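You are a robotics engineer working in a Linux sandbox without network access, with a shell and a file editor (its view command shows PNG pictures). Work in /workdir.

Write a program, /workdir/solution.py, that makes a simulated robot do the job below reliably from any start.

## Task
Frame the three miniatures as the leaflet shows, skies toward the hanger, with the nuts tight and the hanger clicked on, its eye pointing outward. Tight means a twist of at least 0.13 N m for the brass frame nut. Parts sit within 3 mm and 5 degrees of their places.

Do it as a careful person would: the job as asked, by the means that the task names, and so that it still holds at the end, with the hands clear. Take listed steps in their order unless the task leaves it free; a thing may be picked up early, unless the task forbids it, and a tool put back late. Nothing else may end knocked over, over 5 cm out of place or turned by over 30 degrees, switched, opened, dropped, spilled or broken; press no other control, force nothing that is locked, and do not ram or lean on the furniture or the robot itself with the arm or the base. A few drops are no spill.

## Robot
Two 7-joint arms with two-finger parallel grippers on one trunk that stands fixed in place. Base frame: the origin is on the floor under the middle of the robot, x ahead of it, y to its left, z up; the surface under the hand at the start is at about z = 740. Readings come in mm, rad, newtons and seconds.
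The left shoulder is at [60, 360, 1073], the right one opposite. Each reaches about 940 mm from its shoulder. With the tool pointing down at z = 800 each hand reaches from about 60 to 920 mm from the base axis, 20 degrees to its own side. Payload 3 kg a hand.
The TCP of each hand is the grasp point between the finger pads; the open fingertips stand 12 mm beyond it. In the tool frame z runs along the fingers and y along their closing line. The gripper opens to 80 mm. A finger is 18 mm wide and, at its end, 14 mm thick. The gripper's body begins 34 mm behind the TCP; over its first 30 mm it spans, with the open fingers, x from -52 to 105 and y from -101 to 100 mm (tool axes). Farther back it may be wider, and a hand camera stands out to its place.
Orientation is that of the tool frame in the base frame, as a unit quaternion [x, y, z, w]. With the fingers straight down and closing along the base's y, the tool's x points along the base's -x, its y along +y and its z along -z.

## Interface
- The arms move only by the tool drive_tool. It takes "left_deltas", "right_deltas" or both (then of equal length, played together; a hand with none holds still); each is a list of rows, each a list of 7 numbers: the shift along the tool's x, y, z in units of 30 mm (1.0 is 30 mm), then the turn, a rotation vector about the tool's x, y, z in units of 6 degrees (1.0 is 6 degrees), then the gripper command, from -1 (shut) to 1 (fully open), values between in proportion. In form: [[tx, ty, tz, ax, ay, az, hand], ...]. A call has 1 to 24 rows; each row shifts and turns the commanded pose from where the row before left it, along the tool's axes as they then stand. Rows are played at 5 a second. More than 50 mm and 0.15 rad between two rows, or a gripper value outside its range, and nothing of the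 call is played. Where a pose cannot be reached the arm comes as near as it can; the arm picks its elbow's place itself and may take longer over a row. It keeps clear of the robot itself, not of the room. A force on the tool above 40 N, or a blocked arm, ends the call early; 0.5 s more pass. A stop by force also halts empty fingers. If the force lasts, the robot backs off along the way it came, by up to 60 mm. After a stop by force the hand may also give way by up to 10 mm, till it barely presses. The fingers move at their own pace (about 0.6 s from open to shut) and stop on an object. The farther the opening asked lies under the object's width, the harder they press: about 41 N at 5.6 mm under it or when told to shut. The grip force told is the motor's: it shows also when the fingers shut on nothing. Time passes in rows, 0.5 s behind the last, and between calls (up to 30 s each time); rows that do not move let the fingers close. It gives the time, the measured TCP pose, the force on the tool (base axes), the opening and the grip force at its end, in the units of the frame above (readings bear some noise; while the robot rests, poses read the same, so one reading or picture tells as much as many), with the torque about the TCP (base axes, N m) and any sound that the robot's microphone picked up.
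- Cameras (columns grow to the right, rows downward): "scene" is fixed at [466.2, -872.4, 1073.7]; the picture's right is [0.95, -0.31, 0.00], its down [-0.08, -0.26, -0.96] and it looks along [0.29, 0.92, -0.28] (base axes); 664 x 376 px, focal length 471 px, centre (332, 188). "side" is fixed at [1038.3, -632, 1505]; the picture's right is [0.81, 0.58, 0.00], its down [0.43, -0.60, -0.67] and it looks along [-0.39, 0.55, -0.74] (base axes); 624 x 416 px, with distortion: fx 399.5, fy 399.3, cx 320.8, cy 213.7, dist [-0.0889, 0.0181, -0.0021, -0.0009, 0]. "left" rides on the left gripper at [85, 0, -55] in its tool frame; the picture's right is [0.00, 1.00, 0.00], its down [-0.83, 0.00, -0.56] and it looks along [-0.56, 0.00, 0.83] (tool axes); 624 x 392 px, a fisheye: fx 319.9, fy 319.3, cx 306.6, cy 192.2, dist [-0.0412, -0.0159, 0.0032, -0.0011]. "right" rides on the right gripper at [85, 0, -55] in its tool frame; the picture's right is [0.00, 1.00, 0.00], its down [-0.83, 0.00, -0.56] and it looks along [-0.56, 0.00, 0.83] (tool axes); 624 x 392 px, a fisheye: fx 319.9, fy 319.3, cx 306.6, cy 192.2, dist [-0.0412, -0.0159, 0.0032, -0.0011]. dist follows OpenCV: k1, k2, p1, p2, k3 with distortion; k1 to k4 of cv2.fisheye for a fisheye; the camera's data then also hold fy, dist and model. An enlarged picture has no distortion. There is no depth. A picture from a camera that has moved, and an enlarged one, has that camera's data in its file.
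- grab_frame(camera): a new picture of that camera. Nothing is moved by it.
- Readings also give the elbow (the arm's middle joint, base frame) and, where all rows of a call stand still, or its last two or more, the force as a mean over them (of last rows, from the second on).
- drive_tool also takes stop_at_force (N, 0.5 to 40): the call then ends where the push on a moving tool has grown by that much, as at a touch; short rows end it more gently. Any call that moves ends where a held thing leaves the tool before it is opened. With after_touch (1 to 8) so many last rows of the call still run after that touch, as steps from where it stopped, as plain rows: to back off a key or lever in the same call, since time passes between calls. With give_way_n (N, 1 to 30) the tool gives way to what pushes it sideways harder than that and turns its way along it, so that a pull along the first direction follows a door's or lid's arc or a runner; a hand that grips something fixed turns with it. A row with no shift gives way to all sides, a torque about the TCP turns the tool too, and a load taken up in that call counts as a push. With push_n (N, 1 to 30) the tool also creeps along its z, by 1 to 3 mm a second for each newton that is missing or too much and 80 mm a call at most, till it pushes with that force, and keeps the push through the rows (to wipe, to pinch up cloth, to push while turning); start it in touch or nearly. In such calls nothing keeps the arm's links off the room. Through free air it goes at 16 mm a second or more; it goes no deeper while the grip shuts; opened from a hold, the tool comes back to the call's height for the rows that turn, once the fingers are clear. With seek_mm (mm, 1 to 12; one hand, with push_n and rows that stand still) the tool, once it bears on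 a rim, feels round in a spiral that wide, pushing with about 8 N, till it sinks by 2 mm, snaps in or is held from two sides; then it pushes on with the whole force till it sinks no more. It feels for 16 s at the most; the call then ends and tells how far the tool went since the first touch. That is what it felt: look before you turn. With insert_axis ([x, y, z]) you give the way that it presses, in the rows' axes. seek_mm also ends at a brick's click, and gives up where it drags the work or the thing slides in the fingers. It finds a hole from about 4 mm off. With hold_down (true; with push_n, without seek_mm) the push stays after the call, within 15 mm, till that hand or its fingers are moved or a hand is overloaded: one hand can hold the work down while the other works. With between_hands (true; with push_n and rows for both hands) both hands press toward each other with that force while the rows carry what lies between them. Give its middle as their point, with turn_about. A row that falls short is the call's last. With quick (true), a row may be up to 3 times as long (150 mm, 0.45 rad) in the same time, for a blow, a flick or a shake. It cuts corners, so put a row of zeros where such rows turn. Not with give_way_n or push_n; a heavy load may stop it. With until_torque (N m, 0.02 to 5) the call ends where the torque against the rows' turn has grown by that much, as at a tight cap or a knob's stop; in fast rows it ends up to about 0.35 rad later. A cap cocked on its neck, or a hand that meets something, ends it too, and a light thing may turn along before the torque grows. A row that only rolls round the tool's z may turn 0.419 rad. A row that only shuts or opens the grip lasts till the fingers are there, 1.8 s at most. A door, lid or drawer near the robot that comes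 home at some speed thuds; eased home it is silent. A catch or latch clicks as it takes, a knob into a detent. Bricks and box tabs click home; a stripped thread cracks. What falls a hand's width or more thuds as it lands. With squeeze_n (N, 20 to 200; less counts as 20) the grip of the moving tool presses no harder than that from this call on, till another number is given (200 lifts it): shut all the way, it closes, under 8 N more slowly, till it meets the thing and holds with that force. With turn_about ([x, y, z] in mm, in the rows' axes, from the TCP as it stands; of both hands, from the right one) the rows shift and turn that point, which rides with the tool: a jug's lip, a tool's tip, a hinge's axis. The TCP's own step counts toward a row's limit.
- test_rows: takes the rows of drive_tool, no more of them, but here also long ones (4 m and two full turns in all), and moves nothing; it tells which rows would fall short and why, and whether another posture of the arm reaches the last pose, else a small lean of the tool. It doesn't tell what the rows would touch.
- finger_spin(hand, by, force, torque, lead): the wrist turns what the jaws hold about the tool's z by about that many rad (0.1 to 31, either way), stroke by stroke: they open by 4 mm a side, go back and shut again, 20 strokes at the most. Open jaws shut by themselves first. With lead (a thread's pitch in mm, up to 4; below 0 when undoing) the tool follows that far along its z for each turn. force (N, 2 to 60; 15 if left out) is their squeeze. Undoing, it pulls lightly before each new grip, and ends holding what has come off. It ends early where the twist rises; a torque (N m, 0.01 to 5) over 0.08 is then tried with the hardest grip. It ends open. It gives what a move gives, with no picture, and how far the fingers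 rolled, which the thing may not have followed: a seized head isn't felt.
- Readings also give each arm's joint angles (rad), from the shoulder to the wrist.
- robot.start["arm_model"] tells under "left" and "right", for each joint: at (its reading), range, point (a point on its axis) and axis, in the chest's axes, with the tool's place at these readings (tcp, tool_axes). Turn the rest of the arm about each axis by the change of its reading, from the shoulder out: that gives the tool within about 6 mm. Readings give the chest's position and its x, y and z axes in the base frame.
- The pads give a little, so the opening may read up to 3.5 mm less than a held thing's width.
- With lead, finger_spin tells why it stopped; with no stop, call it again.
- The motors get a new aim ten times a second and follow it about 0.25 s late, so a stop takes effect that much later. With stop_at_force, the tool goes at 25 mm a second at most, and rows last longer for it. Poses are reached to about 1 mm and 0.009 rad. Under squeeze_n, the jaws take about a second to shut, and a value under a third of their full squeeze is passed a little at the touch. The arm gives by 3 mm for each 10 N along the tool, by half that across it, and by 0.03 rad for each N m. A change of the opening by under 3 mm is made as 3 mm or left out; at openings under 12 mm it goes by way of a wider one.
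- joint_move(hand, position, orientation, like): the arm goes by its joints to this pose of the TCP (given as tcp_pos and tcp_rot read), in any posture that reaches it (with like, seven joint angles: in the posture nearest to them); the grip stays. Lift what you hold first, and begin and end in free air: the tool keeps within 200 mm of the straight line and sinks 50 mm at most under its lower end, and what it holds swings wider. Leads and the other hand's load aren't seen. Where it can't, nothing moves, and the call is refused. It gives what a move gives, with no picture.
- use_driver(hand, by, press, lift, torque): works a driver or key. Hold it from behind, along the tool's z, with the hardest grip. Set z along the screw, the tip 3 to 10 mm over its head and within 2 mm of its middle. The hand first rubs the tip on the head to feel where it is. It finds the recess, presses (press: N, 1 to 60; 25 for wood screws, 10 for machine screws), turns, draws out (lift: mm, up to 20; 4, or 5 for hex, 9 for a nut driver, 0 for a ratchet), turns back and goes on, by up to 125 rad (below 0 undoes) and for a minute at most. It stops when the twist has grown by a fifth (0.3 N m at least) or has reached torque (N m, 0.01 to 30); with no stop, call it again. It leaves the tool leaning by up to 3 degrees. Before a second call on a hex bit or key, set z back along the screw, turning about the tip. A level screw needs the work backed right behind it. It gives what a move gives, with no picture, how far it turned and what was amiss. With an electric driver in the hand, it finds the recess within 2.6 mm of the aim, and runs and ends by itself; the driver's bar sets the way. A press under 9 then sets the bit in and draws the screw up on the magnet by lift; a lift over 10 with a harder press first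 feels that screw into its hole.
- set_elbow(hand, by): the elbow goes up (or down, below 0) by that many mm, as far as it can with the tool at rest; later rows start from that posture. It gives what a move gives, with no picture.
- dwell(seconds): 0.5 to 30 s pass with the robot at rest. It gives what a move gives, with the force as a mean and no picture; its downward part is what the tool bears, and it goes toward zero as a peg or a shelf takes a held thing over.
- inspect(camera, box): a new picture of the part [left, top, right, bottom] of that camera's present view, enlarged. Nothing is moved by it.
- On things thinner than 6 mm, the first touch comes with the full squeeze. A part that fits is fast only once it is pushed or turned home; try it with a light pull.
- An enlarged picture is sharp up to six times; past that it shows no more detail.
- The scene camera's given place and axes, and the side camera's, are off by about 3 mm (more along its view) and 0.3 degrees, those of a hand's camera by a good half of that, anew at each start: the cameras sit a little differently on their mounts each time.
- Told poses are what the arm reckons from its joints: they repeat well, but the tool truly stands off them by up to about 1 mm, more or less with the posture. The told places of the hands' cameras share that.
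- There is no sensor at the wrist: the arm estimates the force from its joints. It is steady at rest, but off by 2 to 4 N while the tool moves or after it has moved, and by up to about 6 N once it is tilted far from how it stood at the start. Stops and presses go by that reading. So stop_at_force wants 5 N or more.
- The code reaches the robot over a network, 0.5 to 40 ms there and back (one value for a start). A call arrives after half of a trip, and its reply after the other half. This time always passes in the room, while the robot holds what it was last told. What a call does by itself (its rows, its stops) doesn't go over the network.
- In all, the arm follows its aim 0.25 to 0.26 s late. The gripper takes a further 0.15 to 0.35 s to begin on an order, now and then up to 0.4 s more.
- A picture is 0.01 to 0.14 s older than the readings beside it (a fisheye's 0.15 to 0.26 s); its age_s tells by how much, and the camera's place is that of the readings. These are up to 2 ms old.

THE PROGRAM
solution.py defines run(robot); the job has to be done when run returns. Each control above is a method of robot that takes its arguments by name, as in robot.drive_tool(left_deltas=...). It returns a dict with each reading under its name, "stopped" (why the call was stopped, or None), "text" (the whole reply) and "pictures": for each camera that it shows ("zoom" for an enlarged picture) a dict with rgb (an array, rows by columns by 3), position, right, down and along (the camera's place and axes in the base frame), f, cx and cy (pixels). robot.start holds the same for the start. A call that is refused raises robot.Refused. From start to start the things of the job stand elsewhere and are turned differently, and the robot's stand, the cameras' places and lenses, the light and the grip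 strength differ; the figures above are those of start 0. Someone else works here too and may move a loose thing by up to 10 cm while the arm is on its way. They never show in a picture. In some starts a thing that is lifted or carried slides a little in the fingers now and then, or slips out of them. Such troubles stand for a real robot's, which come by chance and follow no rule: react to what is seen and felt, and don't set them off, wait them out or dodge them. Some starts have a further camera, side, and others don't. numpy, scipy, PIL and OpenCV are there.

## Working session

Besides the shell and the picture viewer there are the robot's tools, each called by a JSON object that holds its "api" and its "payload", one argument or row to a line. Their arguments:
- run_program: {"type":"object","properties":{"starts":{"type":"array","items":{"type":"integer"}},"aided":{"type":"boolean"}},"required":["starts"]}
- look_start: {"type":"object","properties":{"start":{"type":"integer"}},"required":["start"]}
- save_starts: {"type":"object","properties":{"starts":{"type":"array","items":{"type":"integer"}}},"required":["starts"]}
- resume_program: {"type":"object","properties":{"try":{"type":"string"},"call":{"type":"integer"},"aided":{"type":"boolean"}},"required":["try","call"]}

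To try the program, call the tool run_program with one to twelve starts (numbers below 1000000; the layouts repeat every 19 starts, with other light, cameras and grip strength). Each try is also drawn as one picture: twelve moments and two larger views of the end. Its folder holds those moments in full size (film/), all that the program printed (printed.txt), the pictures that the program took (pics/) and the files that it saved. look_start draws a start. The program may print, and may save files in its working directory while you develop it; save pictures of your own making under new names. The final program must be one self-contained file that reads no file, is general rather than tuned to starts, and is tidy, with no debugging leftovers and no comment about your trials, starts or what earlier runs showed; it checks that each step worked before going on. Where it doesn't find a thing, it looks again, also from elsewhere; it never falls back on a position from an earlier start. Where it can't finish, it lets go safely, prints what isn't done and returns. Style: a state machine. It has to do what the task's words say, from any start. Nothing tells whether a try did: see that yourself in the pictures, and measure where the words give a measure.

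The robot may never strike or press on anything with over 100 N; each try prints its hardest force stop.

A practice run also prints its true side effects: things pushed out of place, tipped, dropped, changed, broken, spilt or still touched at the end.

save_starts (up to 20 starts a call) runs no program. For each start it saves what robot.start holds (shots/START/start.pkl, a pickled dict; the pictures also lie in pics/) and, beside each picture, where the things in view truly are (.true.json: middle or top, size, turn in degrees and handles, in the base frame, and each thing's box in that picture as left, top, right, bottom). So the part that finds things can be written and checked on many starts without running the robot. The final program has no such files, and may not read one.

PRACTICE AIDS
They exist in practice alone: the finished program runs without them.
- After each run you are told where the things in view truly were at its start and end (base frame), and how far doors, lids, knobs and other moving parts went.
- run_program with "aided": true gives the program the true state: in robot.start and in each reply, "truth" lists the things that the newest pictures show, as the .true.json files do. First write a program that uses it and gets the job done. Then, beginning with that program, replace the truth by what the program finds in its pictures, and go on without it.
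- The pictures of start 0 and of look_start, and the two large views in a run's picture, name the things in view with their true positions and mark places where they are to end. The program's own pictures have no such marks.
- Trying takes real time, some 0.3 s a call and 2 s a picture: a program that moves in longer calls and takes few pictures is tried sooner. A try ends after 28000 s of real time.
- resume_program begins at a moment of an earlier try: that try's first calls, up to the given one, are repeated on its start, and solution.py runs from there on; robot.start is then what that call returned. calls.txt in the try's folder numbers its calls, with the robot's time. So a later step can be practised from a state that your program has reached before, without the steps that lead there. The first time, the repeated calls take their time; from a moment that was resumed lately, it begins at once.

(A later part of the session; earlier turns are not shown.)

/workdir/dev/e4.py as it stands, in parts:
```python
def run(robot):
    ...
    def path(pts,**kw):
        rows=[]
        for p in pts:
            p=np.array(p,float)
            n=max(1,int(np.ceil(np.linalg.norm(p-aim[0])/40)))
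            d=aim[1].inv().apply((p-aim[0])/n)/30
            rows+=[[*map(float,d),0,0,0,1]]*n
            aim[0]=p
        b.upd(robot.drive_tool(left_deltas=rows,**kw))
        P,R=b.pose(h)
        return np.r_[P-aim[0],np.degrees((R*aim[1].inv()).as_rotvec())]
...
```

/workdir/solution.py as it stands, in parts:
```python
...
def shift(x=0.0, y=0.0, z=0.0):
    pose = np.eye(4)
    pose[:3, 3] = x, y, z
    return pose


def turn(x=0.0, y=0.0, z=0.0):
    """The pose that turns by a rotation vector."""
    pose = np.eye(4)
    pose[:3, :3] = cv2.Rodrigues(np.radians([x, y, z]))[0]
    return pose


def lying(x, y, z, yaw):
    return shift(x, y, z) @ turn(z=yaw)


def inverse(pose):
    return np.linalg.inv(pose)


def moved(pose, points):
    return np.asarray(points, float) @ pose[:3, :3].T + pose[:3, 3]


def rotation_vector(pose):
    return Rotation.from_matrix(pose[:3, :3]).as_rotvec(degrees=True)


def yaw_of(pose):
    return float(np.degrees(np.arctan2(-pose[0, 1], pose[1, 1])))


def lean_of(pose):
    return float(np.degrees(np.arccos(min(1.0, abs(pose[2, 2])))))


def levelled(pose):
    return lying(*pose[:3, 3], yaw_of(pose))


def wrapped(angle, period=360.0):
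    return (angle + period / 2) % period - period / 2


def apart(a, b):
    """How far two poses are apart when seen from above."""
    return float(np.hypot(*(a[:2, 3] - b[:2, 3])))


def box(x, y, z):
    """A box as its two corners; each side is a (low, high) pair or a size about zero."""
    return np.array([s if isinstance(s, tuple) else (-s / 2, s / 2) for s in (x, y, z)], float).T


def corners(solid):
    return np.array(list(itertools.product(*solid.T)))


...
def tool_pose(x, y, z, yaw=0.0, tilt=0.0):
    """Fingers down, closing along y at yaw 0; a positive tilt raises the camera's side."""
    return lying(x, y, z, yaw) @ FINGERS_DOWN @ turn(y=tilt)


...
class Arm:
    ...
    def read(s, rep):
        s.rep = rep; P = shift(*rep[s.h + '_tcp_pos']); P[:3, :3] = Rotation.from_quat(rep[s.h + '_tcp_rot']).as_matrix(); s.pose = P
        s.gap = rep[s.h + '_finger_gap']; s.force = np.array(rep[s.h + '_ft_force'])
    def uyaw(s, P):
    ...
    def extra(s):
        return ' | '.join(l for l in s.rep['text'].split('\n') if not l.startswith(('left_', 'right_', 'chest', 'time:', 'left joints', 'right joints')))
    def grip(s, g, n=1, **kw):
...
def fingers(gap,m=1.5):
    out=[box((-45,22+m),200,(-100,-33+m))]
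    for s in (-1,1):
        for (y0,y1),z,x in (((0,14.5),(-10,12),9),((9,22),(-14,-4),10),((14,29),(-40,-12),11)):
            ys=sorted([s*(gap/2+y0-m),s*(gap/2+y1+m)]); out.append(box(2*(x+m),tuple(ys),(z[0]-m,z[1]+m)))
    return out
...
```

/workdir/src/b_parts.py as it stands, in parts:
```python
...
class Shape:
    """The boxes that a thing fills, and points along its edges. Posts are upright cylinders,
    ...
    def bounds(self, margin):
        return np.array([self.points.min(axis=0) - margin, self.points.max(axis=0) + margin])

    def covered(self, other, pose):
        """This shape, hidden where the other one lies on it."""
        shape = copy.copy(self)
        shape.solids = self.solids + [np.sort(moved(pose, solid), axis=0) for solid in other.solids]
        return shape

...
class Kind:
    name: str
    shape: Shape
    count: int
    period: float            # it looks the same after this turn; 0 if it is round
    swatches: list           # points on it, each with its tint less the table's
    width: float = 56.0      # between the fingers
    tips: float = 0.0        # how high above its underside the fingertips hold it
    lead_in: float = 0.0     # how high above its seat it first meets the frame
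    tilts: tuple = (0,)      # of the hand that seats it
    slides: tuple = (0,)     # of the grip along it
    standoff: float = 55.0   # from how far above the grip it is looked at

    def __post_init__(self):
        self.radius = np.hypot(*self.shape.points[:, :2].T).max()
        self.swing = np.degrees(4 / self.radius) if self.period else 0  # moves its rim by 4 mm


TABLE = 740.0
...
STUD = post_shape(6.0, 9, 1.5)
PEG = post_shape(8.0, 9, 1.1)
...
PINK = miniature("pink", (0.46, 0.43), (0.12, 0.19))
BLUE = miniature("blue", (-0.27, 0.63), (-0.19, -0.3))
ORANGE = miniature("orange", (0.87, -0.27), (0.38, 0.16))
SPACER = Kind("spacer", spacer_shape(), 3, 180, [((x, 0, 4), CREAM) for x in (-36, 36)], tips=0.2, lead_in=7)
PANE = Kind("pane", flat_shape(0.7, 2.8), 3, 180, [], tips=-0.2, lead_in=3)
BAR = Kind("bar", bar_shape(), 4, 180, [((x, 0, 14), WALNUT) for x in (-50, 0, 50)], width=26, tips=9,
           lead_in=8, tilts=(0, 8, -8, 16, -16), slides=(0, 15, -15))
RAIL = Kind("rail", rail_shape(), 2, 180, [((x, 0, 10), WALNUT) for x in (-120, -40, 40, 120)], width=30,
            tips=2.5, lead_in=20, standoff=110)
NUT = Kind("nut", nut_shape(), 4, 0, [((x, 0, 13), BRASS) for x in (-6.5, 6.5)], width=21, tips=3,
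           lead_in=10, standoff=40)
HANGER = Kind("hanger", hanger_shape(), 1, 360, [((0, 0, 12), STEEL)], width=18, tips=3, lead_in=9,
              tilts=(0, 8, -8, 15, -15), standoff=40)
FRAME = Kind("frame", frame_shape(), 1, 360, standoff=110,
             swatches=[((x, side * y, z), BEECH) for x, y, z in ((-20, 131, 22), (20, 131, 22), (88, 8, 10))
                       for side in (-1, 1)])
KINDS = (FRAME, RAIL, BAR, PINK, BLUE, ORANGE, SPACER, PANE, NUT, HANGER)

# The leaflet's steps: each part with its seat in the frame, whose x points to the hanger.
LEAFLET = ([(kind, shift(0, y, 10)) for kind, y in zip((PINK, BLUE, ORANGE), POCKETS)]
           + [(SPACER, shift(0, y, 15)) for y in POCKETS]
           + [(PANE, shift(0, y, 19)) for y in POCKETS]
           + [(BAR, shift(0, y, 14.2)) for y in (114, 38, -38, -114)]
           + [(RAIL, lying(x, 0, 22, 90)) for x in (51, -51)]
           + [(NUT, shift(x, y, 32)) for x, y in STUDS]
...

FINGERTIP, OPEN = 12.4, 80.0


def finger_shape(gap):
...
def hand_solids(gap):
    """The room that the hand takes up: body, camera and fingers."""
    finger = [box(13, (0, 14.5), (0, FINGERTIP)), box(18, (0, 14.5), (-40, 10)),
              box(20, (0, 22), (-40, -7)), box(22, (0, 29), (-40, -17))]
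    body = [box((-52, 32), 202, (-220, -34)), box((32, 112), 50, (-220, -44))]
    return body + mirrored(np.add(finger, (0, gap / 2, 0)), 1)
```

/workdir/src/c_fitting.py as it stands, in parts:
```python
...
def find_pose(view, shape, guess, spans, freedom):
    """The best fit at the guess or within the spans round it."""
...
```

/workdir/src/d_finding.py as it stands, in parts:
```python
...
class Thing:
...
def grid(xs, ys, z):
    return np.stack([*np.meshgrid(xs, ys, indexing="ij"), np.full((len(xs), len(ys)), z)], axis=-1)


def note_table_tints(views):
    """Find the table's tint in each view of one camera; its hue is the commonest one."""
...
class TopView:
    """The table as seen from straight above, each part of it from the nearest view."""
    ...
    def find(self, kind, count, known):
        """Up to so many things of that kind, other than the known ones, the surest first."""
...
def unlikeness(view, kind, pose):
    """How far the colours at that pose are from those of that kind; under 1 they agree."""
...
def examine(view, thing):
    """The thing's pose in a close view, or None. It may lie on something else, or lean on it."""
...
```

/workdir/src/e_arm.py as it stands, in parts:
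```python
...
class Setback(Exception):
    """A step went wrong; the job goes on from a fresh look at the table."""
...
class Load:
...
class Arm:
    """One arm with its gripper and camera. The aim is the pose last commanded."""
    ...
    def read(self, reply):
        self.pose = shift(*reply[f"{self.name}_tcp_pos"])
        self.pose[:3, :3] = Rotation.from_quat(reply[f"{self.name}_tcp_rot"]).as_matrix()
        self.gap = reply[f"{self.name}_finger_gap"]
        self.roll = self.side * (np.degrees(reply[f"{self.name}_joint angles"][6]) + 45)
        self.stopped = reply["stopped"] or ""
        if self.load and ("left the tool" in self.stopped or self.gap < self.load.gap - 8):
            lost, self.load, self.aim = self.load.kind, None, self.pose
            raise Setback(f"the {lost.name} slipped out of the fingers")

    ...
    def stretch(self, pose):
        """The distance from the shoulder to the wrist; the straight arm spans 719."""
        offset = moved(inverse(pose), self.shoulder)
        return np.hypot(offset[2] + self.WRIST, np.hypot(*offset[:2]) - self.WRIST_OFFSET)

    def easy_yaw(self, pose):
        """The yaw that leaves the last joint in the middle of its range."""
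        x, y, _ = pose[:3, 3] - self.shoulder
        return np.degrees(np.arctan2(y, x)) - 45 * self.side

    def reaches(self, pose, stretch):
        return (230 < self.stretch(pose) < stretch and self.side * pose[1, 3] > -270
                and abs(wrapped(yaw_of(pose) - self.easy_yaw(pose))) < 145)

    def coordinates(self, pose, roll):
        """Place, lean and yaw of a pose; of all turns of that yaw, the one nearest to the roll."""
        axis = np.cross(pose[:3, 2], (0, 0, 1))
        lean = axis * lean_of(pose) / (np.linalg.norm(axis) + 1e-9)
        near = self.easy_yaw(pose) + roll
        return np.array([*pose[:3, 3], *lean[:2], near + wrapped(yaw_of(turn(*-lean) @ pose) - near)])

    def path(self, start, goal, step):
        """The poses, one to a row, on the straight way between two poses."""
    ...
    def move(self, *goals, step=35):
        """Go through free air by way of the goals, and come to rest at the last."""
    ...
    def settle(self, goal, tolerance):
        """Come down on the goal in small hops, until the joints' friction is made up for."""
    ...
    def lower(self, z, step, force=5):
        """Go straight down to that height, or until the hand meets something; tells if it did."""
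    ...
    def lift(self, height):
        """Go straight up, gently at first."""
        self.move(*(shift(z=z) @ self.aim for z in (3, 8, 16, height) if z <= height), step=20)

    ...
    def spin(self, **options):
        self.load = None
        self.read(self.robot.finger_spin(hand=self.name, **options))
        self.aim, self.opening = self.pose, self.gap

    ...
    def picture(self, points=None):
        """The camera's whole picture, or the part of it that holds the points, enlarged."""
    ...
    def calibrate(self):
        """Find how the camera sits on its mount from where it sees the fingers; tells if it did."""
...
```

View /workdir/dev/v.png

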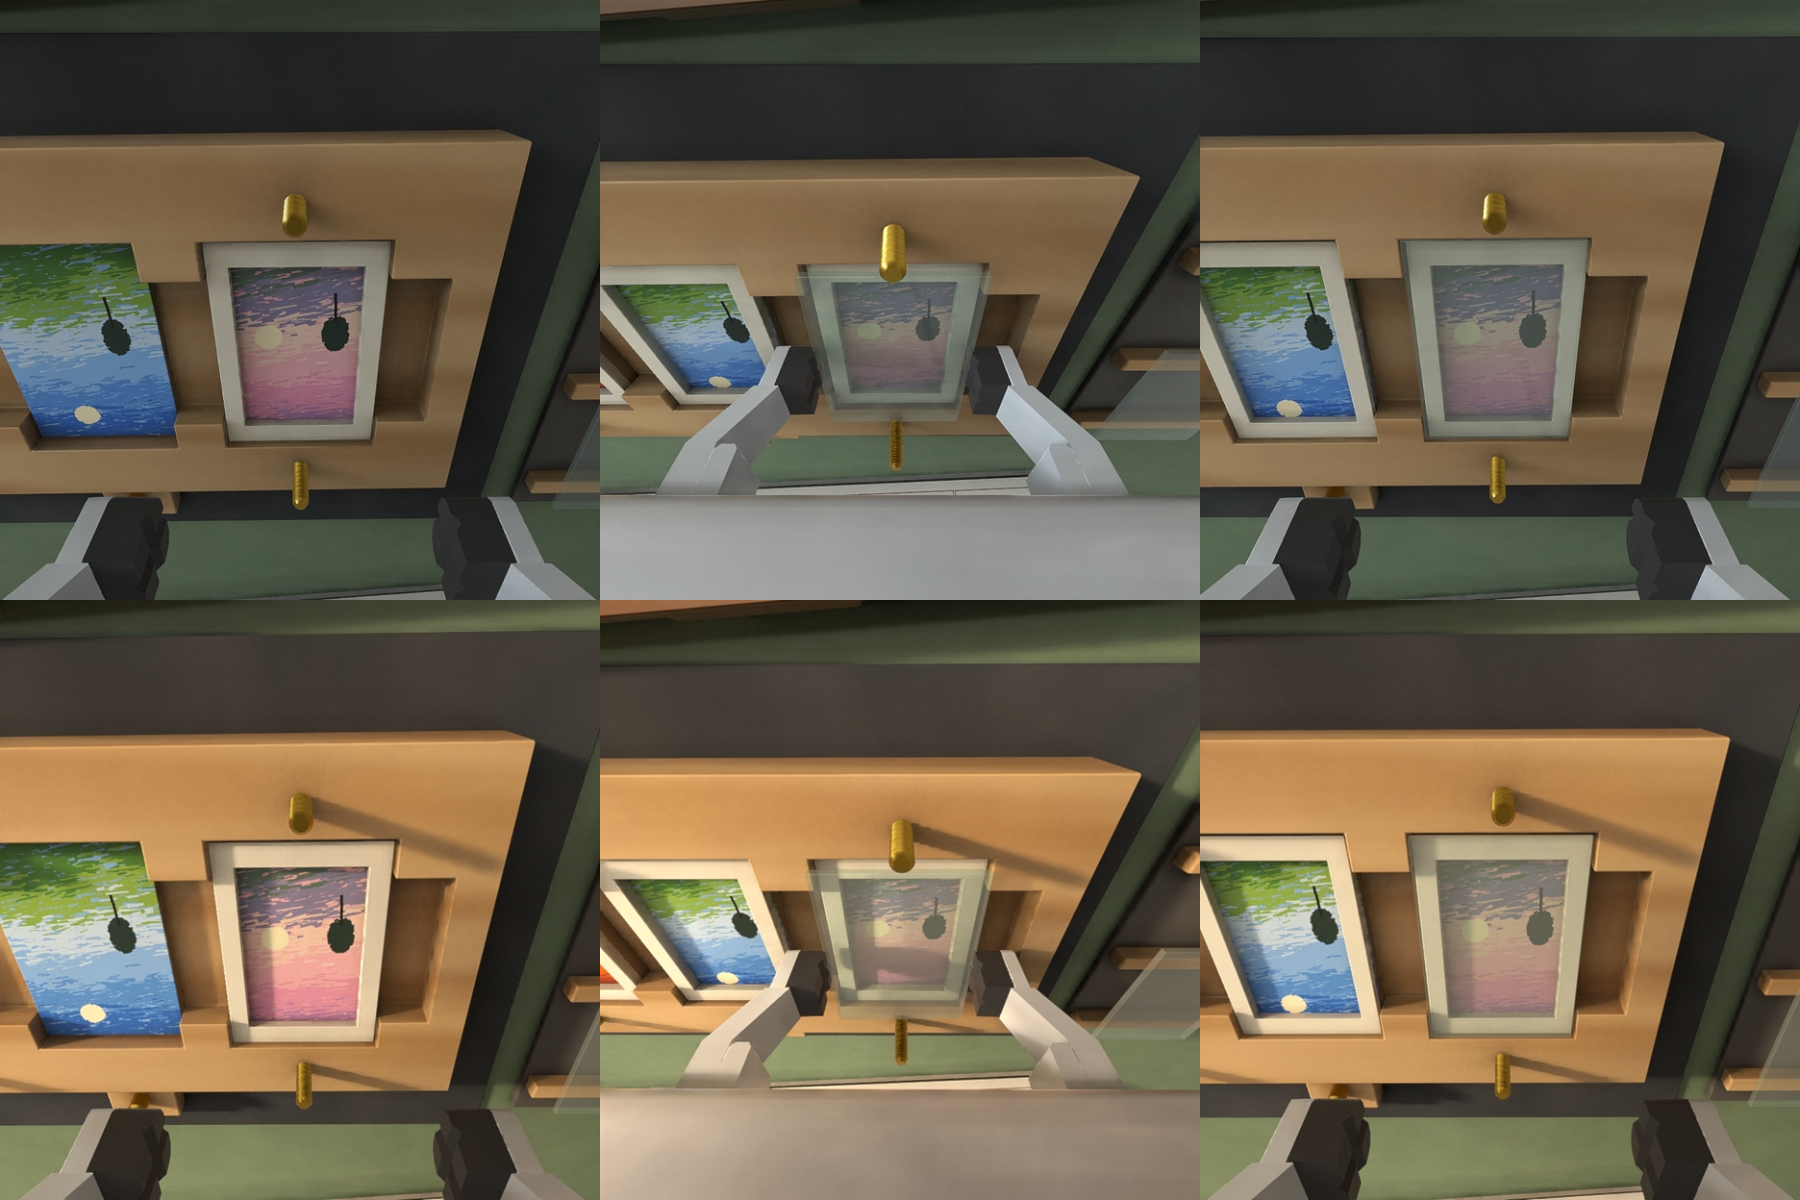

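```bash
cd /workdir && python3 - <<'E'
p='src/e_arm.py'; s=open(p).read()
a=s.index('    def reaches('); b=s.index('    def coordinates(')
s=s[:a]+'''    def reaches(self, pose, spare):
        return (230 < self.stretch(pose) < 716 - spare and self.side * pose[1, 3] > spare - 290
                and abs(wrapped(yaw_of(pose) - self.easy_yaw(pose))) < 154 - spare)

    def effort(self, pose):
        return 0.15 * max(0, self.stretch(pose) - 650) + 0.02 * abs(wrapped(yaw_of(pose) - self.easy_yaw(pose)))

'''+s[b:]
open(p,'w').write(s)
p='src/b_parts.py'; s=open(p).read()
s=s.replace('''    tilts: tuple = (0,)      # of the hand that seats it''','''    tilts: tuple = (0, 4, 8)  # of the hand that seats it''')
s=s.replace("tilts=(0, 8, -8, 16, -16), slides=(0, 15, -15)","tilts=(0, 8, 16), slides=(0, 15)")
s=s.replace("tips=2.5, lead_in=20, standoff=110","tips=2.5, lead_in=20, tilts=(0, 6), standoff=110")
s=s.replace("lead_in=10, standoff=40","lead_in=10, tilts=(0,), standoff=40")
s=s.replace("tilts=(0, 8, -8, 15, -15), standoff=40","tilts=(0,), standoff=40")
s=s.replace('''    body = [box((-52, 32), 202, (-220, -34)), box((32, 112), 50, (-220, -44))]
    return body + mirrored''','''    return HAND_BODY + mirrored''').replace("The room that the hand takes up: body, camera and fingers.","The room that the hand takes up.")
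s=s.replace("FINGERTIP, OPEN = 12.4, 80.0\n","FINGERTIP, OPEN = 12.4, 80.0\nHAND_BODY = [box((-56, 36), 210, (-150, -31)), box((32, 116), 58, (-150, -41))]  # with its camera\n")
open(p,'w').write(s)
E
cat > src/f_planning.py <<'E'


# ------------------------------------------------------------------ what lies where

class Scene:
    """What is known of the table: the frame, the parts in it, the loose ones and the free room."""

    def __init__(self):
        self.frame = self.room = self.corner = self.leaflet = None
        self.seated, self.loose, self.refuted = [], [], []

    def seated_things(self):
        return [Thing(kind, self.frame.pose @ seat) for kind, seat in self.seated]

    def frame_kind(self, add):
        """The frame as far as it is built; add is Shape.joined or Shape.covered."""
        shape, swatches = FRAME.shape, FRAME.swatches
        for kind, seat in self.seated:
            if kind not in FLATS:
                shape, swatches = add(shape, kind.shape, seat), FRAME.swatches[-2:]
        return replace(FRAME, shape=shape, swatches=swatches)

    def update(self, top, wanted):
        """Take in a new view of the whole table, on which the wanted kinds of parts should lie."""
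        frames = top.find(self.frame_kind(Shape.joined), 1, [])
        if not frames:
            raise Setback("the frame is not to be seen")
        self.frame, self.loose = replace(frames[0], kind=FRAME), []
        for kind in sorted(set(wanted), key=KINDS.index):
            known = self.seated_things() + self.loose + [thing for thing in self.refuted if thing.kind is kind]
            self.loose += top.find(kind, wanted.count(kind), known)
        log("survey", frames[0].merit, *[(t.kind.name[:4], *np.round(t.pose[:3, 3]).astype(int).tolist(), round(yaw_of(t.pose)), round(float(t.merit), 2)) for t in frames + self.loose])  # DEV
        self.corner = top.points[0, 0]
        table = cv2.morphologyEx(top.bare.astype(np.uint8), cv2.MORPH_OPEN, np.ones((7, 7)))
        for thing in self.loose:
            if thing.kind not in FLATS:
                rows, columns = self.cells(moved(thing.pose, corners(thing.kind.shape.bounds(14))))
                cv2.fillConvexPoly(table, cv2.convexHull(np.c_[columns, rows]), 1)
        self.room = cv2.distanceTransform(np.pad(table[1:-1, 1:-1], 1), cv2.DIST_L2, 3) * top.PITCH
        # What hides the far part of the table is taken to be the leaflet, which leans back.
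        columns = np.flatnonzero(table.any(axis=0))[::7]
        rows = len(table) - 1 - table[::-1, columns].argmax(axis=0)
        feet = [top.points[row, column, :2] for row, column in zip(rows, columns)
                if row + 6 < len(table) and top.source[row + 6, column] >= 0]
        self.leaflet = np.reshape([(x + back, y + aside, TABLE + 1.75 * back) for x, y in feet
                                   for back in range(0, 130, 6) for aside in (-15, 15)], (-1, 3))

    def cells(self, points):
        return np.round((points - self.corner)[:, :2].T / TopView.PITCH).astype(np.int32)

    def obstacles(self, but=None):
        """Points on all that a hand could run into."""
        things = [self.frame, *self.loose, *(thing for thing in self.seated_things() if thing.kind not in FLATS)]
        return np.concatenate([self.leaflet] + [moved(thing.pose, thing.kind.shape.points)
                                                for thing in things if thing is not but])

    def is_bare(self, kind, pose):
        rows, columns = self.cells(moved(pose, kind.shape.points[::4]))
        return self.room[np.clip(rows, 0, len(self.room) - 1), np.clip(columns, 0, len(self.room.T) - 1)].min() > 10


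def touches(pose, solids, points, margin):
    """Whether the boxes at that pose come nearer to one of the points than the margin."""
    local, solids = moved(inverse(pose), points), np.add(solids, [[-margin], [margin]])
    local = local[((local > solids[:, 0].min(axis=0)) & (local < solids[:, 1].max(axis=0))).all(axis=1)]
    return any(((local > low) & (local < high)).all(axis=1).any() for low, high in solids)


def hand_fits(tool, gap, obstacles, margin):
    lowest = min(moved(tool, corners(solid))[:, 2].min() for solid in HAND_BODY)
    return lowest > TABLE + 6 + margin and not touches(tool, hand_solids(gap), obstacles, margin)


def opening_for(tool, width, obstacles, margin):
    """How far the fingers have room to open round a thing of that width; 0 if they have none."""
    openings = (min(width + play, OPEN) for play in (12, 7, 3))
    return next((opening for opening in openings if hand_fits(tool, opening, obstacles, margin)), 0)


# ------------------------------------------------------------------ planning

@dataclass
class Grip:
    pose: np.ndarray  # of the tool, in the thing's axes
    width: float
    cost: float


@dataclass
class Pick:
    arm: Arm
    thing: Thing
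    grip: Grip

    @property
    def tool(self):
        return self.thing.pose @ self.grip.pose


def grip_at(x, y, tips, yaw, tilt, width, cost=0):
    """The grip whose pads bear on the thing at x, y and reach down to the height of tips."""
    cos, sin = np.cos(np.radians(tilt)), abs(np.sin(np.radians(tilt)))
    back = FINGERTIP + (6.5 * sin - 5) / cos
    return Grip(tool_pose(x, y, tips + 5, yaw, tilt) @ shift(z=-back), width, cost + abs(tilt))


def either_way(values):
    return sorted({sign * value for value in values for sign in (1, -1)})


def grips_on(kind, tilts):
    return [grip_at(slide, 0, kind.tips, yaw, tilt, kind.width, abs(slide) / 3) for slide in either_way(kind.slides)
            for yaw in range(0, 360, 15 if kind is NUT else 180) for tilt in either_way(tilts)]


def grips_to_fetch(kind):
    """Grips that will do for carrying a part to a handier place."""
    grips = grips_on(kind, LONG_REACH[:3] if kind in FLATS else LONG_REACH)
    for tilt in either_way(LONG_REACH):
        if kind is BAR:
            grips += [grip_at(0, 0, 12.5, yaw, tilt, 70.5, 15) for yaw in (90, -90)]
        if kind is HANGER:
            grips += [grip_at(0, 0, 4, yaw, tilt, kind.width, 5) for yaw in range(15, 360, 30)]
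    return grips


class Planner:
    """Chooses which hand takes which thing, how it grips it and where it puts it."""

    def __init__(self, scene, arms):
        self.scene, self.arms = scene, arms

    def seating(self, arm, grip, steps, spare=18):
        """The easiest of the steps for a part in that grip, as (cost, step, turn of the part)."""
        obstacles, options = self.scene.obstacles(), []
        for step in steps:
            kind, seat = step
            for yaw in range(0, 360, kind.period or 30):
                tool = self.scene.frame.pose @ seat @ turn(z=yaw) @ grip
                if arm.reaches(tool, spare):
                    options.append((arm.effort(tool), step, yaw, tool))
        for cost, step, yaw, tool in sorted(options, key=lambda option: option[0]):
            rolls = range(0, 360, 20) if step[0] is NUT else [0]
            if (hand_fits(tool, step[0].width + 5, obstacles, 0.3 if spare > 10 else -2) and not any(
                    touches(tool @ turn(z=roll), HAND_BODY, self.scene.leaflet, spare / 3) for roll in rolls)):
                return cost, step, yaw
        return None

    def ways_to_seat(self, steps):
        """All (cost, arm, grip) with which one of the steps, which take like parts, can be done."""
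        kind = steps[0][0]
        for arm, grip in itertools.product(self.arms, grips_on(kind, kind.tilts)):
            seating = self.seating(arm, grip.pose, steps)
            if seating:
                yield grip.cost + seating[0], arm, grip

    def ways_with(self, grips):
        return [(grip.cost, arm, grip) for arm in self.arms for grip in grips]

    def pick(self, things, ways, shunned=(), margin=0.8, spare=6):
        """The easiest of the ways to take one of the things, away from tool poses that failed."""
        options = []
        for thing, (cost, arm, grip) in itertools.product(things, ways):
            pick = Pick(arm, thing, grip)
            if arm.reaches(pick.tool, spare):
                cost += arm.effort(pick.tool) + apart(thing.pose, self.scene.frame.pose) / 10
                cost += sum(20 for tool in shunned
                            if apart(tool, pick.tool) < 20 and np.abs(tool - pick.tool)[:3, :3].max() < 0.4)
                options.append((cost, pick))
        for _, pick in sorted(options, key=lambda option: option[0]):
            obstacles = self.scene.obstacles(but=None if pick.thing.kind is FRAME else pick.thing)
            if hand_fits(pick.tool, min(pick.grip.width + 3, OPEN), obstacles, margin):
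                return pick
        return None

    def spot(self, arm, ways, keep_free):
        """A bare place for the arm's load from which, if there are ways, it can be seated."""
        kind, grip = arm.load.kind, inverse(arm.load.pose)
        held, obstacles = arm.pose @ arm.load.pose, np.r_[self.scene.obstacles(), keep_free]
        places = grid(np.arange(320, 800, 20), np.arange(-500, 600, 20), TABLE).reshape(-1, 3)
        places = places[self.scene.room[tuple(self.scene.cells(places))] > 25]
        reach = [np.hypot(*(places - other.shoulder)[:, :2].T) for other in {arm, *(way[1] for way in ways)}]
        costs = np.maximum(np.max(reach, axis=0), 660) + 0.4 * np.hypot(*(places - held[:3, 3])[:, :2].T)
        options = [(cost + abs(yaw), place, yaw) for cost, place in zip(costs, places) for yaw in range(-90, 91, 30)]
        for _, place, yaw in sorted(options, key=lambda option: option[0]):
            pose = lying(*place, yaw_of(held) + yaw)
            if (self.scene.is_bare(kind, pose) and arm.reaches(pose @ grip, 15)
                    and not touches(pose, [kind.shape.bounds(0)], obstacles, 26)
                    and hand_fits(pose @ grip, arm.load.gap + 8, obstacles, -2)
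                    and (not ways or self.pick([Thing(kind, pose)], ways, margin=3, spare=20))):
                return pose
        return None

    def distance_to_draw(self, steps):
        """How much nearer the frame has to come for all the steps to be within reach."""
        scene, distance = copy.copy(self.scene), 0
        scene.loose = []
        for step in steps:
            while distance < 300 and not any(Planner(scene, self.arms).ways_to_seat([step])):
                distance += 5
                scene.frame = Thing(FRAME, shift(-distance) @ self.scene.frame.pose)
        return distance + 12 if distance else 0

    def room_to_draw(self, distance):
        """How far, up to that distance, the frame can be drawn, and the thing that it then meets."""
        for way in range(15, distance + 5, 5):
            for thing in self.scene.loose:
                points = moved(thing.pose, thing.kind.shape.points)
                if touches(shift(-way - 5) @ self.scene.frame.pose, FRAME.shape.solids, points, 3):
                    return way - 5, thing
        return distance, None

    def grips_on_frame(self):
        """The frame is taken by an end wall, or by a bar that is keyed into it."""
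        holds = [(y, 15, 13.5) for y in (130.2, -130.2)]
        holds += [(seat[1, 3], seat[2, 3] + BAR.tips + 1, BAR.width) for kind, seat in self.scene.seated if kind is BAR]
        return [grip_at(-12, y, tips, yaw, tilt, width, abs(y) / 20) for y, tips, width in holds
                for yaw in (0, 180) for tilt in either_way(LONG_REACH)]
E
cat > src/g_job.py <<'E'


# ------------------------------------------------------------------ the job

class Job:
    """A state machine: each state is a method that does one thing and returns the next state."""
    PATIENCE = 10  # setbacks in a row before it gives up

    def __init__(self, robot):
        self.robot = robot
        self.arms = [Arm(robot, "left"), Arm(robot, "right")]
        self.arm = self.arms[0]      # the one at work; the other is parked
        self.scene = Scene()
        self.planner = Planner(self.scene, self.arms)
        self.steps = list(LEAFLET)   # still to be done
        self.pick = self.step = self.target = None
        self.draw_by = self.surveys = self.setbacks = self.picks = self.misses = 0
        self.shunned = []

    def run(self):
        state = self.prepare
        while state:
            checkpoint(self, state)  # DEV
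            try:
                state = state()
            except (Setback, self.robot.Refused) as setback:
                print(f"Setback: {setback}.")
                log("SETBACK", setback)  # DEV
                self.setbacks += 1
                state = self.recover if self.setbacks < self.PATIENCE else self.finish

    # finding and choosing

    def prepare(self):
        for arm in self.arms:
            for nearer in (0, 80, 160):
                arm.move(shift(nearer, 0, 0) @ arm.parking, step=45)
                if arm.calibrate():
                    break
        return self.survey

    def survey(self):
        """Look the whole table over, each time from somewhat other places."""
        offset = shift(*((0, 0, 0), (30, 70, -50), (40, -70, -30))[self.surveys % 3])
        self.surveys += 1
        views, worker = [], self.arm
        for arm in sorted(self.arms, key=lambda arm: arm is not worker):
            self.use(arm)
            inner, outer = (220, 480) if arm.side > 0 else (-40, -330)
            for x, y in ((450, inner), (680, inner), (680, outer), (450, outer)):
                self.travel(offset @ tool_pose(x, y, TABLE + 340, tilt=15))
                views.append(arm.look())
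                if arm.load:
                    views[-1].blockers.append((arm.pose @ arm.load.pose, [arm.load.kind.shape.bounds(3)]))
            note_table_tints(views[-4:])
            arm.table_tint = views[-1].table_tint
        self.use(worker)
        wanted = [kind for kind, _ in self.steps]
        if worker.load:
            wanted.remove(worker.load.kind)
        self.scene.update(TopView(views), wanted)
        return self.carry if worker.load else self.plan

    def plan(self):
        """Choose what to take next: a part to seat, else a part or the frame to bring within reach."""
        if not self.steps:
            return self.finish
        self.picks += 1
        if self.picks % 8 == 0:
            raise Setback("the work makes no headway")
        kind, planner = self.steps[0][0], self.planner
        things = [thing for thing in self.scene.loose if thing.kind is kind]
        if not things:
            self.scene.refuted.clear()
            raise Setback(f"no {kind.name} is to be seen")
        ways = list(planner.ways_to_seat(self.steps_for(kind)))
        choices = [(things, ways), (things, planner.ways_with(grips_to_fetch(kind)))]
        if not ways:
            self.draw_by, blocker = planner.room_to_draw(planner.distance_to_draw(self.steps))
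            choices = [([self.scene.frame], planner.ways_with(planner.grips_on_frame()))]
            if self.draw_by < 15:
                blocker = blocker or min(self.scene.loose, key=lambda thing: apart(thing.pose, self.scene.frame.pose))
                choices = [([blocker], planner.ways_with(grips_to_fetch(blocker.kind)))]
        for margin, choice in itertools.product((0.8, -2.5), choices):
            self.pick = planner.pick(*choice, self.shunned, margin)
            if self.pick:
                log("pick", self.pick.arm.name, self.pick.thing.kind.name, self.pick.tool[:3, 3], yaw_of(self.pick.tool), lean_of(self.pick.tool), self.pick.arm.stretch(self.pick.tool), margin, len(ways))  # DEV
                return self.look
        raise Setback(f"no hand can get at the {choices[0][0][0].kind.name}")

    def look(self):
        """Make sure from close by where the chosen thing lies."""
        arm, thing, planned = self.pick.arm, self.pick.thing, self.pick.tool
        kind = self.scene.frame_kind(Shape.covered) if thing.kind is FRAME else thing.kind
        self.use(arm)
        arm.opening = OPEN
        self.travel(shift(z=kind.standoff) @ planned)
        if thing.kind is FRAME:
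            self.locate_frame(arm.look())
        else:
            pose = examine(arm.look(moved(thing.pose, corners(kind.shape.bounds(18)))), thing)
            if pose is None:
                self.scene.refuted.append(thing)
                self.shunned.append(planned)
                raise Setback(f"the {kind.name} is not where it was seen")
            thing.pose, thing.eye = pose, None
        if not arm.reaches(self.pick.tool, 1) or np.abs(self.pick.tool - planned)[:3, :3].max() > 0.15:
            return self.plan
        return self.grasp

    # taking and carrying

    def grasp(self):
        arm, thing, tool, width = self.arm, self.pick.thing, self.pick.tool, self.pick.grip.width
        obstacles = self.scene.obstacles(but=None if thing.kind is FRAME else thing)
        self.shunned.append(tool)
        arm.opening = opening_for(tool, width, obstacles, 3) or min(width + 3.5, OPEN)
        arm.settle(shift(z=14) @ tool, 0.5)
        arm.lower(tool[2, 3], step=3, force=7)
        log("grasp", arm.opening, arm.pose[:3, 3] - tool[:3, 3], arm.stopped[:20])  # DEV
        if arm.pose[2, 3] > tool[2, 3] + 2:
            raise Setback(f"the fingers landed on something beside the {thing.kind.name}")
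        arm.grip(0)
        if abs(arm.gap - width + 1) > 3.5:
            raise Setback(f"the fingers did not close on the {thing.kind.name}")
        self.shunned.pop()
        if thing.kind is FRAME:
            return self.draw_frame
        held = inverse(arm.pose) @ thing.pose
        arm.load, self.misses = Load(thing.kind, shift(y=-held[1, 3]) @ held, arm.gap), 0
        self.scene.loose.remove(thing)
        arm.lift(30)
        return self.carry

    def draw_frame(self):
        arm, start = self.arm, self.arm.pose
        arm.move(shift(-self.draw_by) @ arm.aim, step=6)
        self.scene.frame.pose = shift(*(arm.pose - start)[:2, 3]) @ self.scene.frame.pose
        self.let_go()
        self.travel(shift(z=FRAME.standoff) @ self.pick.tool)
        self.locate_frame(arm.look())
        return self.plan

    def carry(self):
        """Go on to the seat if this hand can put the part there, else to a handier place."""
        arm, load = self.arm, self.arm.load
        seating = self.planner.seating(arm, inverse(load.pose), self.steps_for(load.kind), spare=8)
        if not seating or lean_of(load.pose) > max(load.kind.tilts) + 4 or abs(load.gap - load.kind.width) > 5:
            return self.set_down
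        _, self.step, yaw = seating
        self.target = self.step[1] @ turn(z=yaw)
        return self.align

    def set_down(self):
        arm, kind, frame = self.arm, self.arm.load.kind, self.scene.frame
        steps = self.steps_for(kind)
        lane = [moved(shift(-way) @ frame.pose, FRAME.shape.points[::3])
                for way in np.linspace(0, self.planner.distance_to_draw(self.steps), 4)]
        spot = self.planner.spot(arm, list(self.planner.ways_to_seat(steps)) if steps else [], np.concatenate(lane))
        if spot is None:
            raise Setback(f"there is no room to put the {kind.name} down")
        tool = spot @ inverse(arm.load.pose)
        self.travel(shift(z=28) @ tool)
        arm.lower(tool[2, 3] + 4, step=5, force=8) or arm.lower(tool[2, 3] - 4, step=1.2)
        log("set_down", spot[:3, 3], arm.pose[2, 3] - tool[2, 3])  # DEV
        if arm.pose[2, 3] > tool[2, 3] + 6:
            raise Setback(f"something lies where the {kind.name} was to be put")
        held = arm.pose @ arm.load.pose
        self.scene.loose.append(Thing(kind, lying(*held[:2, 3], TABLE, yaw_of(held))))
        self.let_go()
        return self.plan

    # seating

    def align(self):
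        """Hold the part over its seat, and measure both in the same picture."""
        arm, kind, scene = self.arm, self.arm.load.kind, self.scene
        aside = shift(-self.target[0, 3] if kind is RAIL else 0, 0, 45)
        before = scene.frame.pose
        self.travel(before @ aside @ self.target @ inverse(arm.load.pose))
        seat = moved(before @ self.target, corners(box(150, 150, (0, 5))))
        view = self.look_at_load(seat if kind in (*FLATS, BAR) else None)
        self.locate_frame(view)
        if apart(before @ self.target, scene.frame.pose @ self.target) > 8:
            return self.carry
        if kind in (NUT, HANGER):
            self.find_post()
        return self.insert

    def insert(self):
        arm, kind = self.arm, self.arm.load.kind
        tool = self.scene.frame.pose @ self.target @ inverse(arm.load.pose)
        if lean_of(tool) > max(kind.tilts) + 6:
            return self.set_down
        nudge_by = ((0, 0), (0, 0), (0.7, 0), (-0.7, 0), (0, 0.7), (0, -0.7))[self.misses % 6]
        arm.settle(shift(z=kind.lead_in + 4) @ tool @ shift(*nudge_by), 0.2)
        arm.lower(tool[2, 3] - 1.5, step=1.2)
        log("insert", kind.name, arm.pose[:3, 3] - tool[:3, 3], lean_of(tool), arm.stretch(tool), arm.stopped[:20])  # DEV
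        if arm.pose[2, 3] - tool[2, 3] < {NUT: 7.8, HANGER: 8.4}.get(kind, 1.8):
            return {NUT: self.tighten, HANGER: self.press}.get(kind, self.release)
        arm.lift(30)
        self.misses += 1
        return self.align if self.misses < 6 else self.set_down

    def tighten(self):
        for _ in range(6):
            self.arm.spin(by=31, lead=NUT_PITCH, torque=NUT_TORQUE)
            log("spin", self.arm.pose[:3, 3], self.robot.last["text"].split("fingers rolled")[-1][:150])  # DEV
            if self.arm.stopped:
                break
        if "rose to the torque" not in self.arm.stopped:
            raise Setback("the nut did not come tight")
        return self.release

    def press(self):
        arm = self.arm
        seated = (self.scene.frame.pose @ self.target @ inverse(arm.load.pose))[2, 3]
        arm.lower(seated - 9, step=1.0, force=27)
        log("press", arm.pose[2, 3] - seated, self.robot.last["text"])  # DEV
        return self.release

    def release(self):
        self.let_go()
        return self.check

    def check(self):
        """See that the part sits where the leaflet shows it; if not, it counts as loose again."""
        arm, scene, (kind, seat) = self.arm, self.scene, self.step
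        place = scene.frame.pose @ seat
        arm.opening = OPEN
        yaw = yaw_of(arm.pose) if arm.reaches(arm.pose, 0) else arm.easy_yaw(place)
        over = arm.pose if lean_of(arm.pose) > 3 else tool_pose(*arm.pose[:3, 3], yaw)
        self.travel(shift(z=place[2, 3] + 30 + kind.standoff - over[2, 3]) @ over)
        view = arm.look(moved(place, corners(box(150, 150, (0, 5)))) if kind in (*FLATS, BAR) else None)
        scene.seated.append(self.step)
        try:
            self.locate_frame(view)
        finally:
            scene.seated.pop()
        place = scene.frame.pose @ seat
        if kind in (NUT, HANGER):
            view = arm.look(moved(place, corners(kind.shape.bounds(15))))
        view.blockers += [(thing.pose, thing.kind.shape.solids) for thing in [scene.frame, *scene.seated_things()]]
        fit = find_pose(view, kind.shape, place, (1.5, 1.5, 0, 0, 0, 0), (1, 1, 1, 1, 1, kind.swing / 2))
        miss = inverse(place) @ fit.pose
        log("check", kind.name, fit.support, miss[:3, 3], rotation_vector(miss), unlikeness(view, kind, fit.pose))  # DEV
        scene.seated.append(self.step)
        self.steps = [step for step in self.steps if step is not self.step]
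        self.setbacks = self.picks = 0
        self.shunned.clear()
        return self.plan

    # trouble and the end

    def recover(self):
        if self.arm.load:
            self.arm.lift(30)
        else:
            self.let_go()
        return self.survey

    def finish(self):
        try:
            if self.arm.load:
                self.set_down()
        except (Setback, self.robot.Refused):
            self.arm.lower(TABLE + 12, step=4)
        try:
            self.let_go()
            self.travel(self.arm.parking)
        except (Setback, self.robot.Refused) as setback:
            print(f"Could not park: {setback}.")
        if self.steps:
            print("Not done:", ", ".join(kind.name for kind, _ in self.steps))
        else:
            print("The miniatures are framed, the nuts are tight and the hanger is on.")
        return None

    # shared by the states

    def steps_for(self, kind):
        """The steps that a part of that kind could do now."""
        return list(itertools.takewhile(lambda step: step[0] is kind, self.steps))

    def use(self, arm):
        if arm is not self.arm:
            self.travel(self.arm.parking)
            self.arm = arm

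    def travel(self, goal):
        """Up, across and down, at the lowest height that clears everything on the way."""
        arm = self.arm
        obstacles = self.scene.obstacles() if self.scene.frame else np.zeros((0, 3))
        solids = [] if not arm.load else [arm.load.kind.shape.bounds(0)]
        for height in (TABLE + 90, TABLE + 130, TABLE + 190, TABLE + 270):
            up, over = (shift(z=max(0, height - pose[2, 3])) @ pose for pose in (arm.aim, goal))
            if all(hand_fits(pose, OPEN, obstacles, 8)
                   and not (solids and touches(pose @ arm.load.pose, solids, obstacles, 12))
                   for pose in arm.path(up, over, 20)):
                break
        arm.move(up, over, goal, step=35 if arm.load else 45)

    def let_go(self):
        self.arm.load = None
        self.arm.grip(max(self.arm.opening, self.arm.gap + 6) if self.arm.opening == 0 else self.arm.opening)
        self.arm.lift(30)

    def look_at_load(self, points):
        """Measure how the part sits in the fingers, in a picture that holds the points too."""
        arm, load = self.arm, self.arm.load
        held, shape = arm.pose @ load.pose, load.kind.shape
        view = arm.look(None if points is None else np.r_[points, moved(held, corners(shape.bounds(8)))])
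        freedom = (2, 0.5, 1, 0.3, 2, 0.3 if load.kind.period else 0)
        fit = find_pose(view, shape, held, (2, 1, 2, 0, 2, 0), freedom)
        log("held", fit.support, (inverse(held) @ fit.pose)[:3, 3], rotation_vector(inverse(held) @ fit.pose))  # DEV
        load.pose = inverse(arm.pose) @ fit.pose
        view.blockers.append((fit.pose, np.add(shape.solids, [[-1], [1]])))
        return view

    def locate_frame(self, view):
        """Measure where the frame lies now; once both rails cover it, by the rails."""
        frame = self.scene.frame
        rails = [seat for kind, seat in self.scene.seated if kind is RAIL]
        shape, seat = self.scene.frame_kind(Shape.covered).shape, np.eye(4)
        if len(rails) == 2:
            shape, seat = RAIL.shape, min(rails, key=lambda seat: apart(frame.pose @ seat, self.arm.pose))
        fit = find_pose(view, shape, frame.pose @ seat, (6, 6, 3, 0, 0, 2), (3, 3, 2, 0.4, 0.4, 1))
        log("frame", fit.support, (inverse(frame.pose @ seat) @ fit.pose)[:3, 3], (fit.pose @ inverse(seat))[:3, 3], rotation_vector(inverse(levelled(fit.pose)) @ fit.pose)[:2], yaw_of(fit.pose @ inverse(seat)), fit.spread)  # DEV
        if fit.support < 0.5:
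            raise Setback("the frame is not where it was seen")
        frame.pose = fit.pose @ inverse(seat)

    def find_post(self):
        """Go close, and place the frame exactly by the stud or peg that the part goes on."""
        arm, frame, kind = self.arm, self.scene.frame, self.arm.load.kind
        shape = STUD if kind is NUT else PEG
        tip = frame.pose @ self.target @ shift(z=kind.lead_in)
        arm.move(shift(z=14) @ tip @ inverse(arm.load.pose), step=10)
        view = self.look_at_load(moved(tip, corners(shape.bounds(10))))
        view.blockers += [(thing.pose, thing.kind.shape.solids) for thing in self.scene.seated_things()]
        fit = find_pose(view, shape, tip, (3, 3, 0, 0, 0, 0), (2, 2, 0.2, 0, 0, 0))
        log("post", fit.support, (fit.pose - tip)[:3, 3], fit.spread[:3])  # DEV
        if fit.support > 0.55:
            frame.pose = shift(*(fit.pose - tip)[:3, 3]) @ frame.pose


def run(robot):
    Job(robot).run()
E
python3 - <<'E'
p='/workdir/src/b_parts.py'; s=open(p).read()
s=s.replace("KINDS = (FRAME, RAIL, BAR, PINK, BLUE, ORANGE, SPACER, PANE, NUT, HANGER)\n",'''FLATS = (PINK, BLUE, ORANGE, SPACER, PANE)
KINDS = (FRAME, RAIL, BAR, *FLATS, NUT, HANGER)
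NUT_PITCH, NUT_TORQUE = 1.0, 0.2
''').replace("FINGERTIP, OPEN = 12.4, 80.0\n","FINGERTIP, OPEN = 12.4, 80.0\nLONG_REACH = (0, 8, 16, 24, 30, 36)  # tilts of the hand that lengthen its reach\n")
open(p,'w').write(s)
E
cat > dev/wrap.py <<'E'


# ---- practice wrapper
import pickle, time, os, lzma, traceback
np.set_printoptions(precision=2, suppress=True, linewidth=200)
def kind_named(n): return [k for k in KINDS if k.name == n][0]
class _P(pickle.Pickler):
    def persistent_id(s, o):
        if isinstance(o, Kind): return ('kind', o.name)
        if isinstance(o, Proxy): return ('robot', 0)
        if isinstance(o, type) and globals().get(o.__name__) is o and o.__name__ in ('Job','Arm','Scene','Planner','Thing','Load','Pick','Grip','Step','Fit'): return ('cls', o.__name__)
class _U(pickle.Unpickler):
    def persistent_load(s, p): return kind_named(p[1]) if p[0] == 'kind' else globals()[p[1]] if p[0] == 'cls' else DEV.get('robot')
DEV = {}
class Proxy:
    def __init__(s, r): s.r = r; s.start = s.last = r.start; s.Refused = r.Refused; s.n = 0
    def __getattr__(s, name):
        def call(**kw):
            s.n += 1; s.last = getattr(s.r, name)(**kw)
            if s.last.get('truth'): DEV['truth'] = s.last['truth']
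            ex = ' | '.join(l for l in s.last['text'].split('\n') if not l.startswith(('left_', 'right_', 'chest', 'time:', 'left joints', 'right joints')))
            h = kw.get('hand') or kw.get('camera') or ('left' if 'left_deltas' in kw else 'right')
            if h in ('left', 'right'): print(s.n, name, h, s.last[h + '_tcp_pos'], s.last[h + '_ft_force'], s.last[h + '_torque'], s.last[h + '_finger_gap'], ex[:300], file=DEV['calls'], flush=True)
            return s.last
        return call
def log(*a):
    print('  ', *[round(float(x), 2) if isinstance(x, (float, np.floating)) else x for x in a], file=DEV.get('log'), flush=True)
def checkpoint(job, state):
    n = DEV['robot'].n
    print(f'{n} {state.__name__} [{20 - len(job.steps)}] t={DEV["robot"].last["time"]:.0f} real={time.time() - DEV["t0"]:.0f}', file=DEV['log'], flush=True)
    room = job.scene.room; lens = [a.lens for a in job.arms]
    for a in job.arms: a.lens = {**a.lens, 'rgb': np.zeros((*a.lens['rgb'].shape[:2], 0))}
    if room is not None: job.scene.room = cv2.imencode('.png', np.minimum(room, 40).astype(np.uint8))[1]
    with open(f'ck/{n:04d}_{state.__name__}.pkl', 'wb') as f: _P(f).dump(job)
    job.scene.room = room
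    if 'hook' in globals(): hook(job, state)
def restore(path):
    job = _U(open(path, 'rb')).load()
    if job.scene.room is not None: job.scene.room = cv2.imdecode(job.scene.room, 0).astype(np.float32)
    return job
_picture = Arm.picture
def _pic(s, points=None):
    p = _picture(s, points)
    pickle.dump(dict({k: v for k, v in p.items() if k != 'rgb'}, tool=s.pose, gap=s.gap, hand=s.name, mount=s.mount, error=s.mount_error, tint=s.table_tint, truth=DEV.get('truth'),
                     jpg=cv2.imencode('.webp', p['rgb'], [cv2.IMWRITE_WEBP_QUALITY, 101])[1]), open(f'ck/{DEV["robot"].n:04d}.view', 'wb'))
    return p
Arm.picture = _pic
def run(robot):
    os.makedirs('ck', exist_ok=True)
    DEV.update(robot=Proxy(robot), log=open('log.txt', 'w'), calls=open('log_calls.txt', 'w'), t0=time.time())
    if globals().get('RESUME'):
        job = restore(RESUME); fresh = Job.__new__(Job)
        job.prepare = None; del job.prepare
        Job.prepare = getattr(Job, RESUME.split('/')[-1][5:-4])
        if 'patch' in globals(): patch(job)
    else: job = Job(DEV['robot'])
    job.run()
    if 'after' in globals(): after(job)
E
cat > dev/build.sh <<'E'
#!/bin/bash
# build.sh [extra files]: practice build; build.sh final: clean build
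cd /workdir
if [ "$1" = final ]; then cat src/*.py | grep -v '# DEV$' > solution.py; else cat src/*.py dev/wrap.py "$@" > solution.py; fi
python3 -c "import ast;ast.parse(open('/workdir/solution.py').read())"; wc -l solution.py
E
chmod +x dev/build.sh; dev/build.sh; python3 -m pyflakes solution.py 2>&1 | head
```

```text
1433 solution.py
python3.13: No module named pyflakes
```

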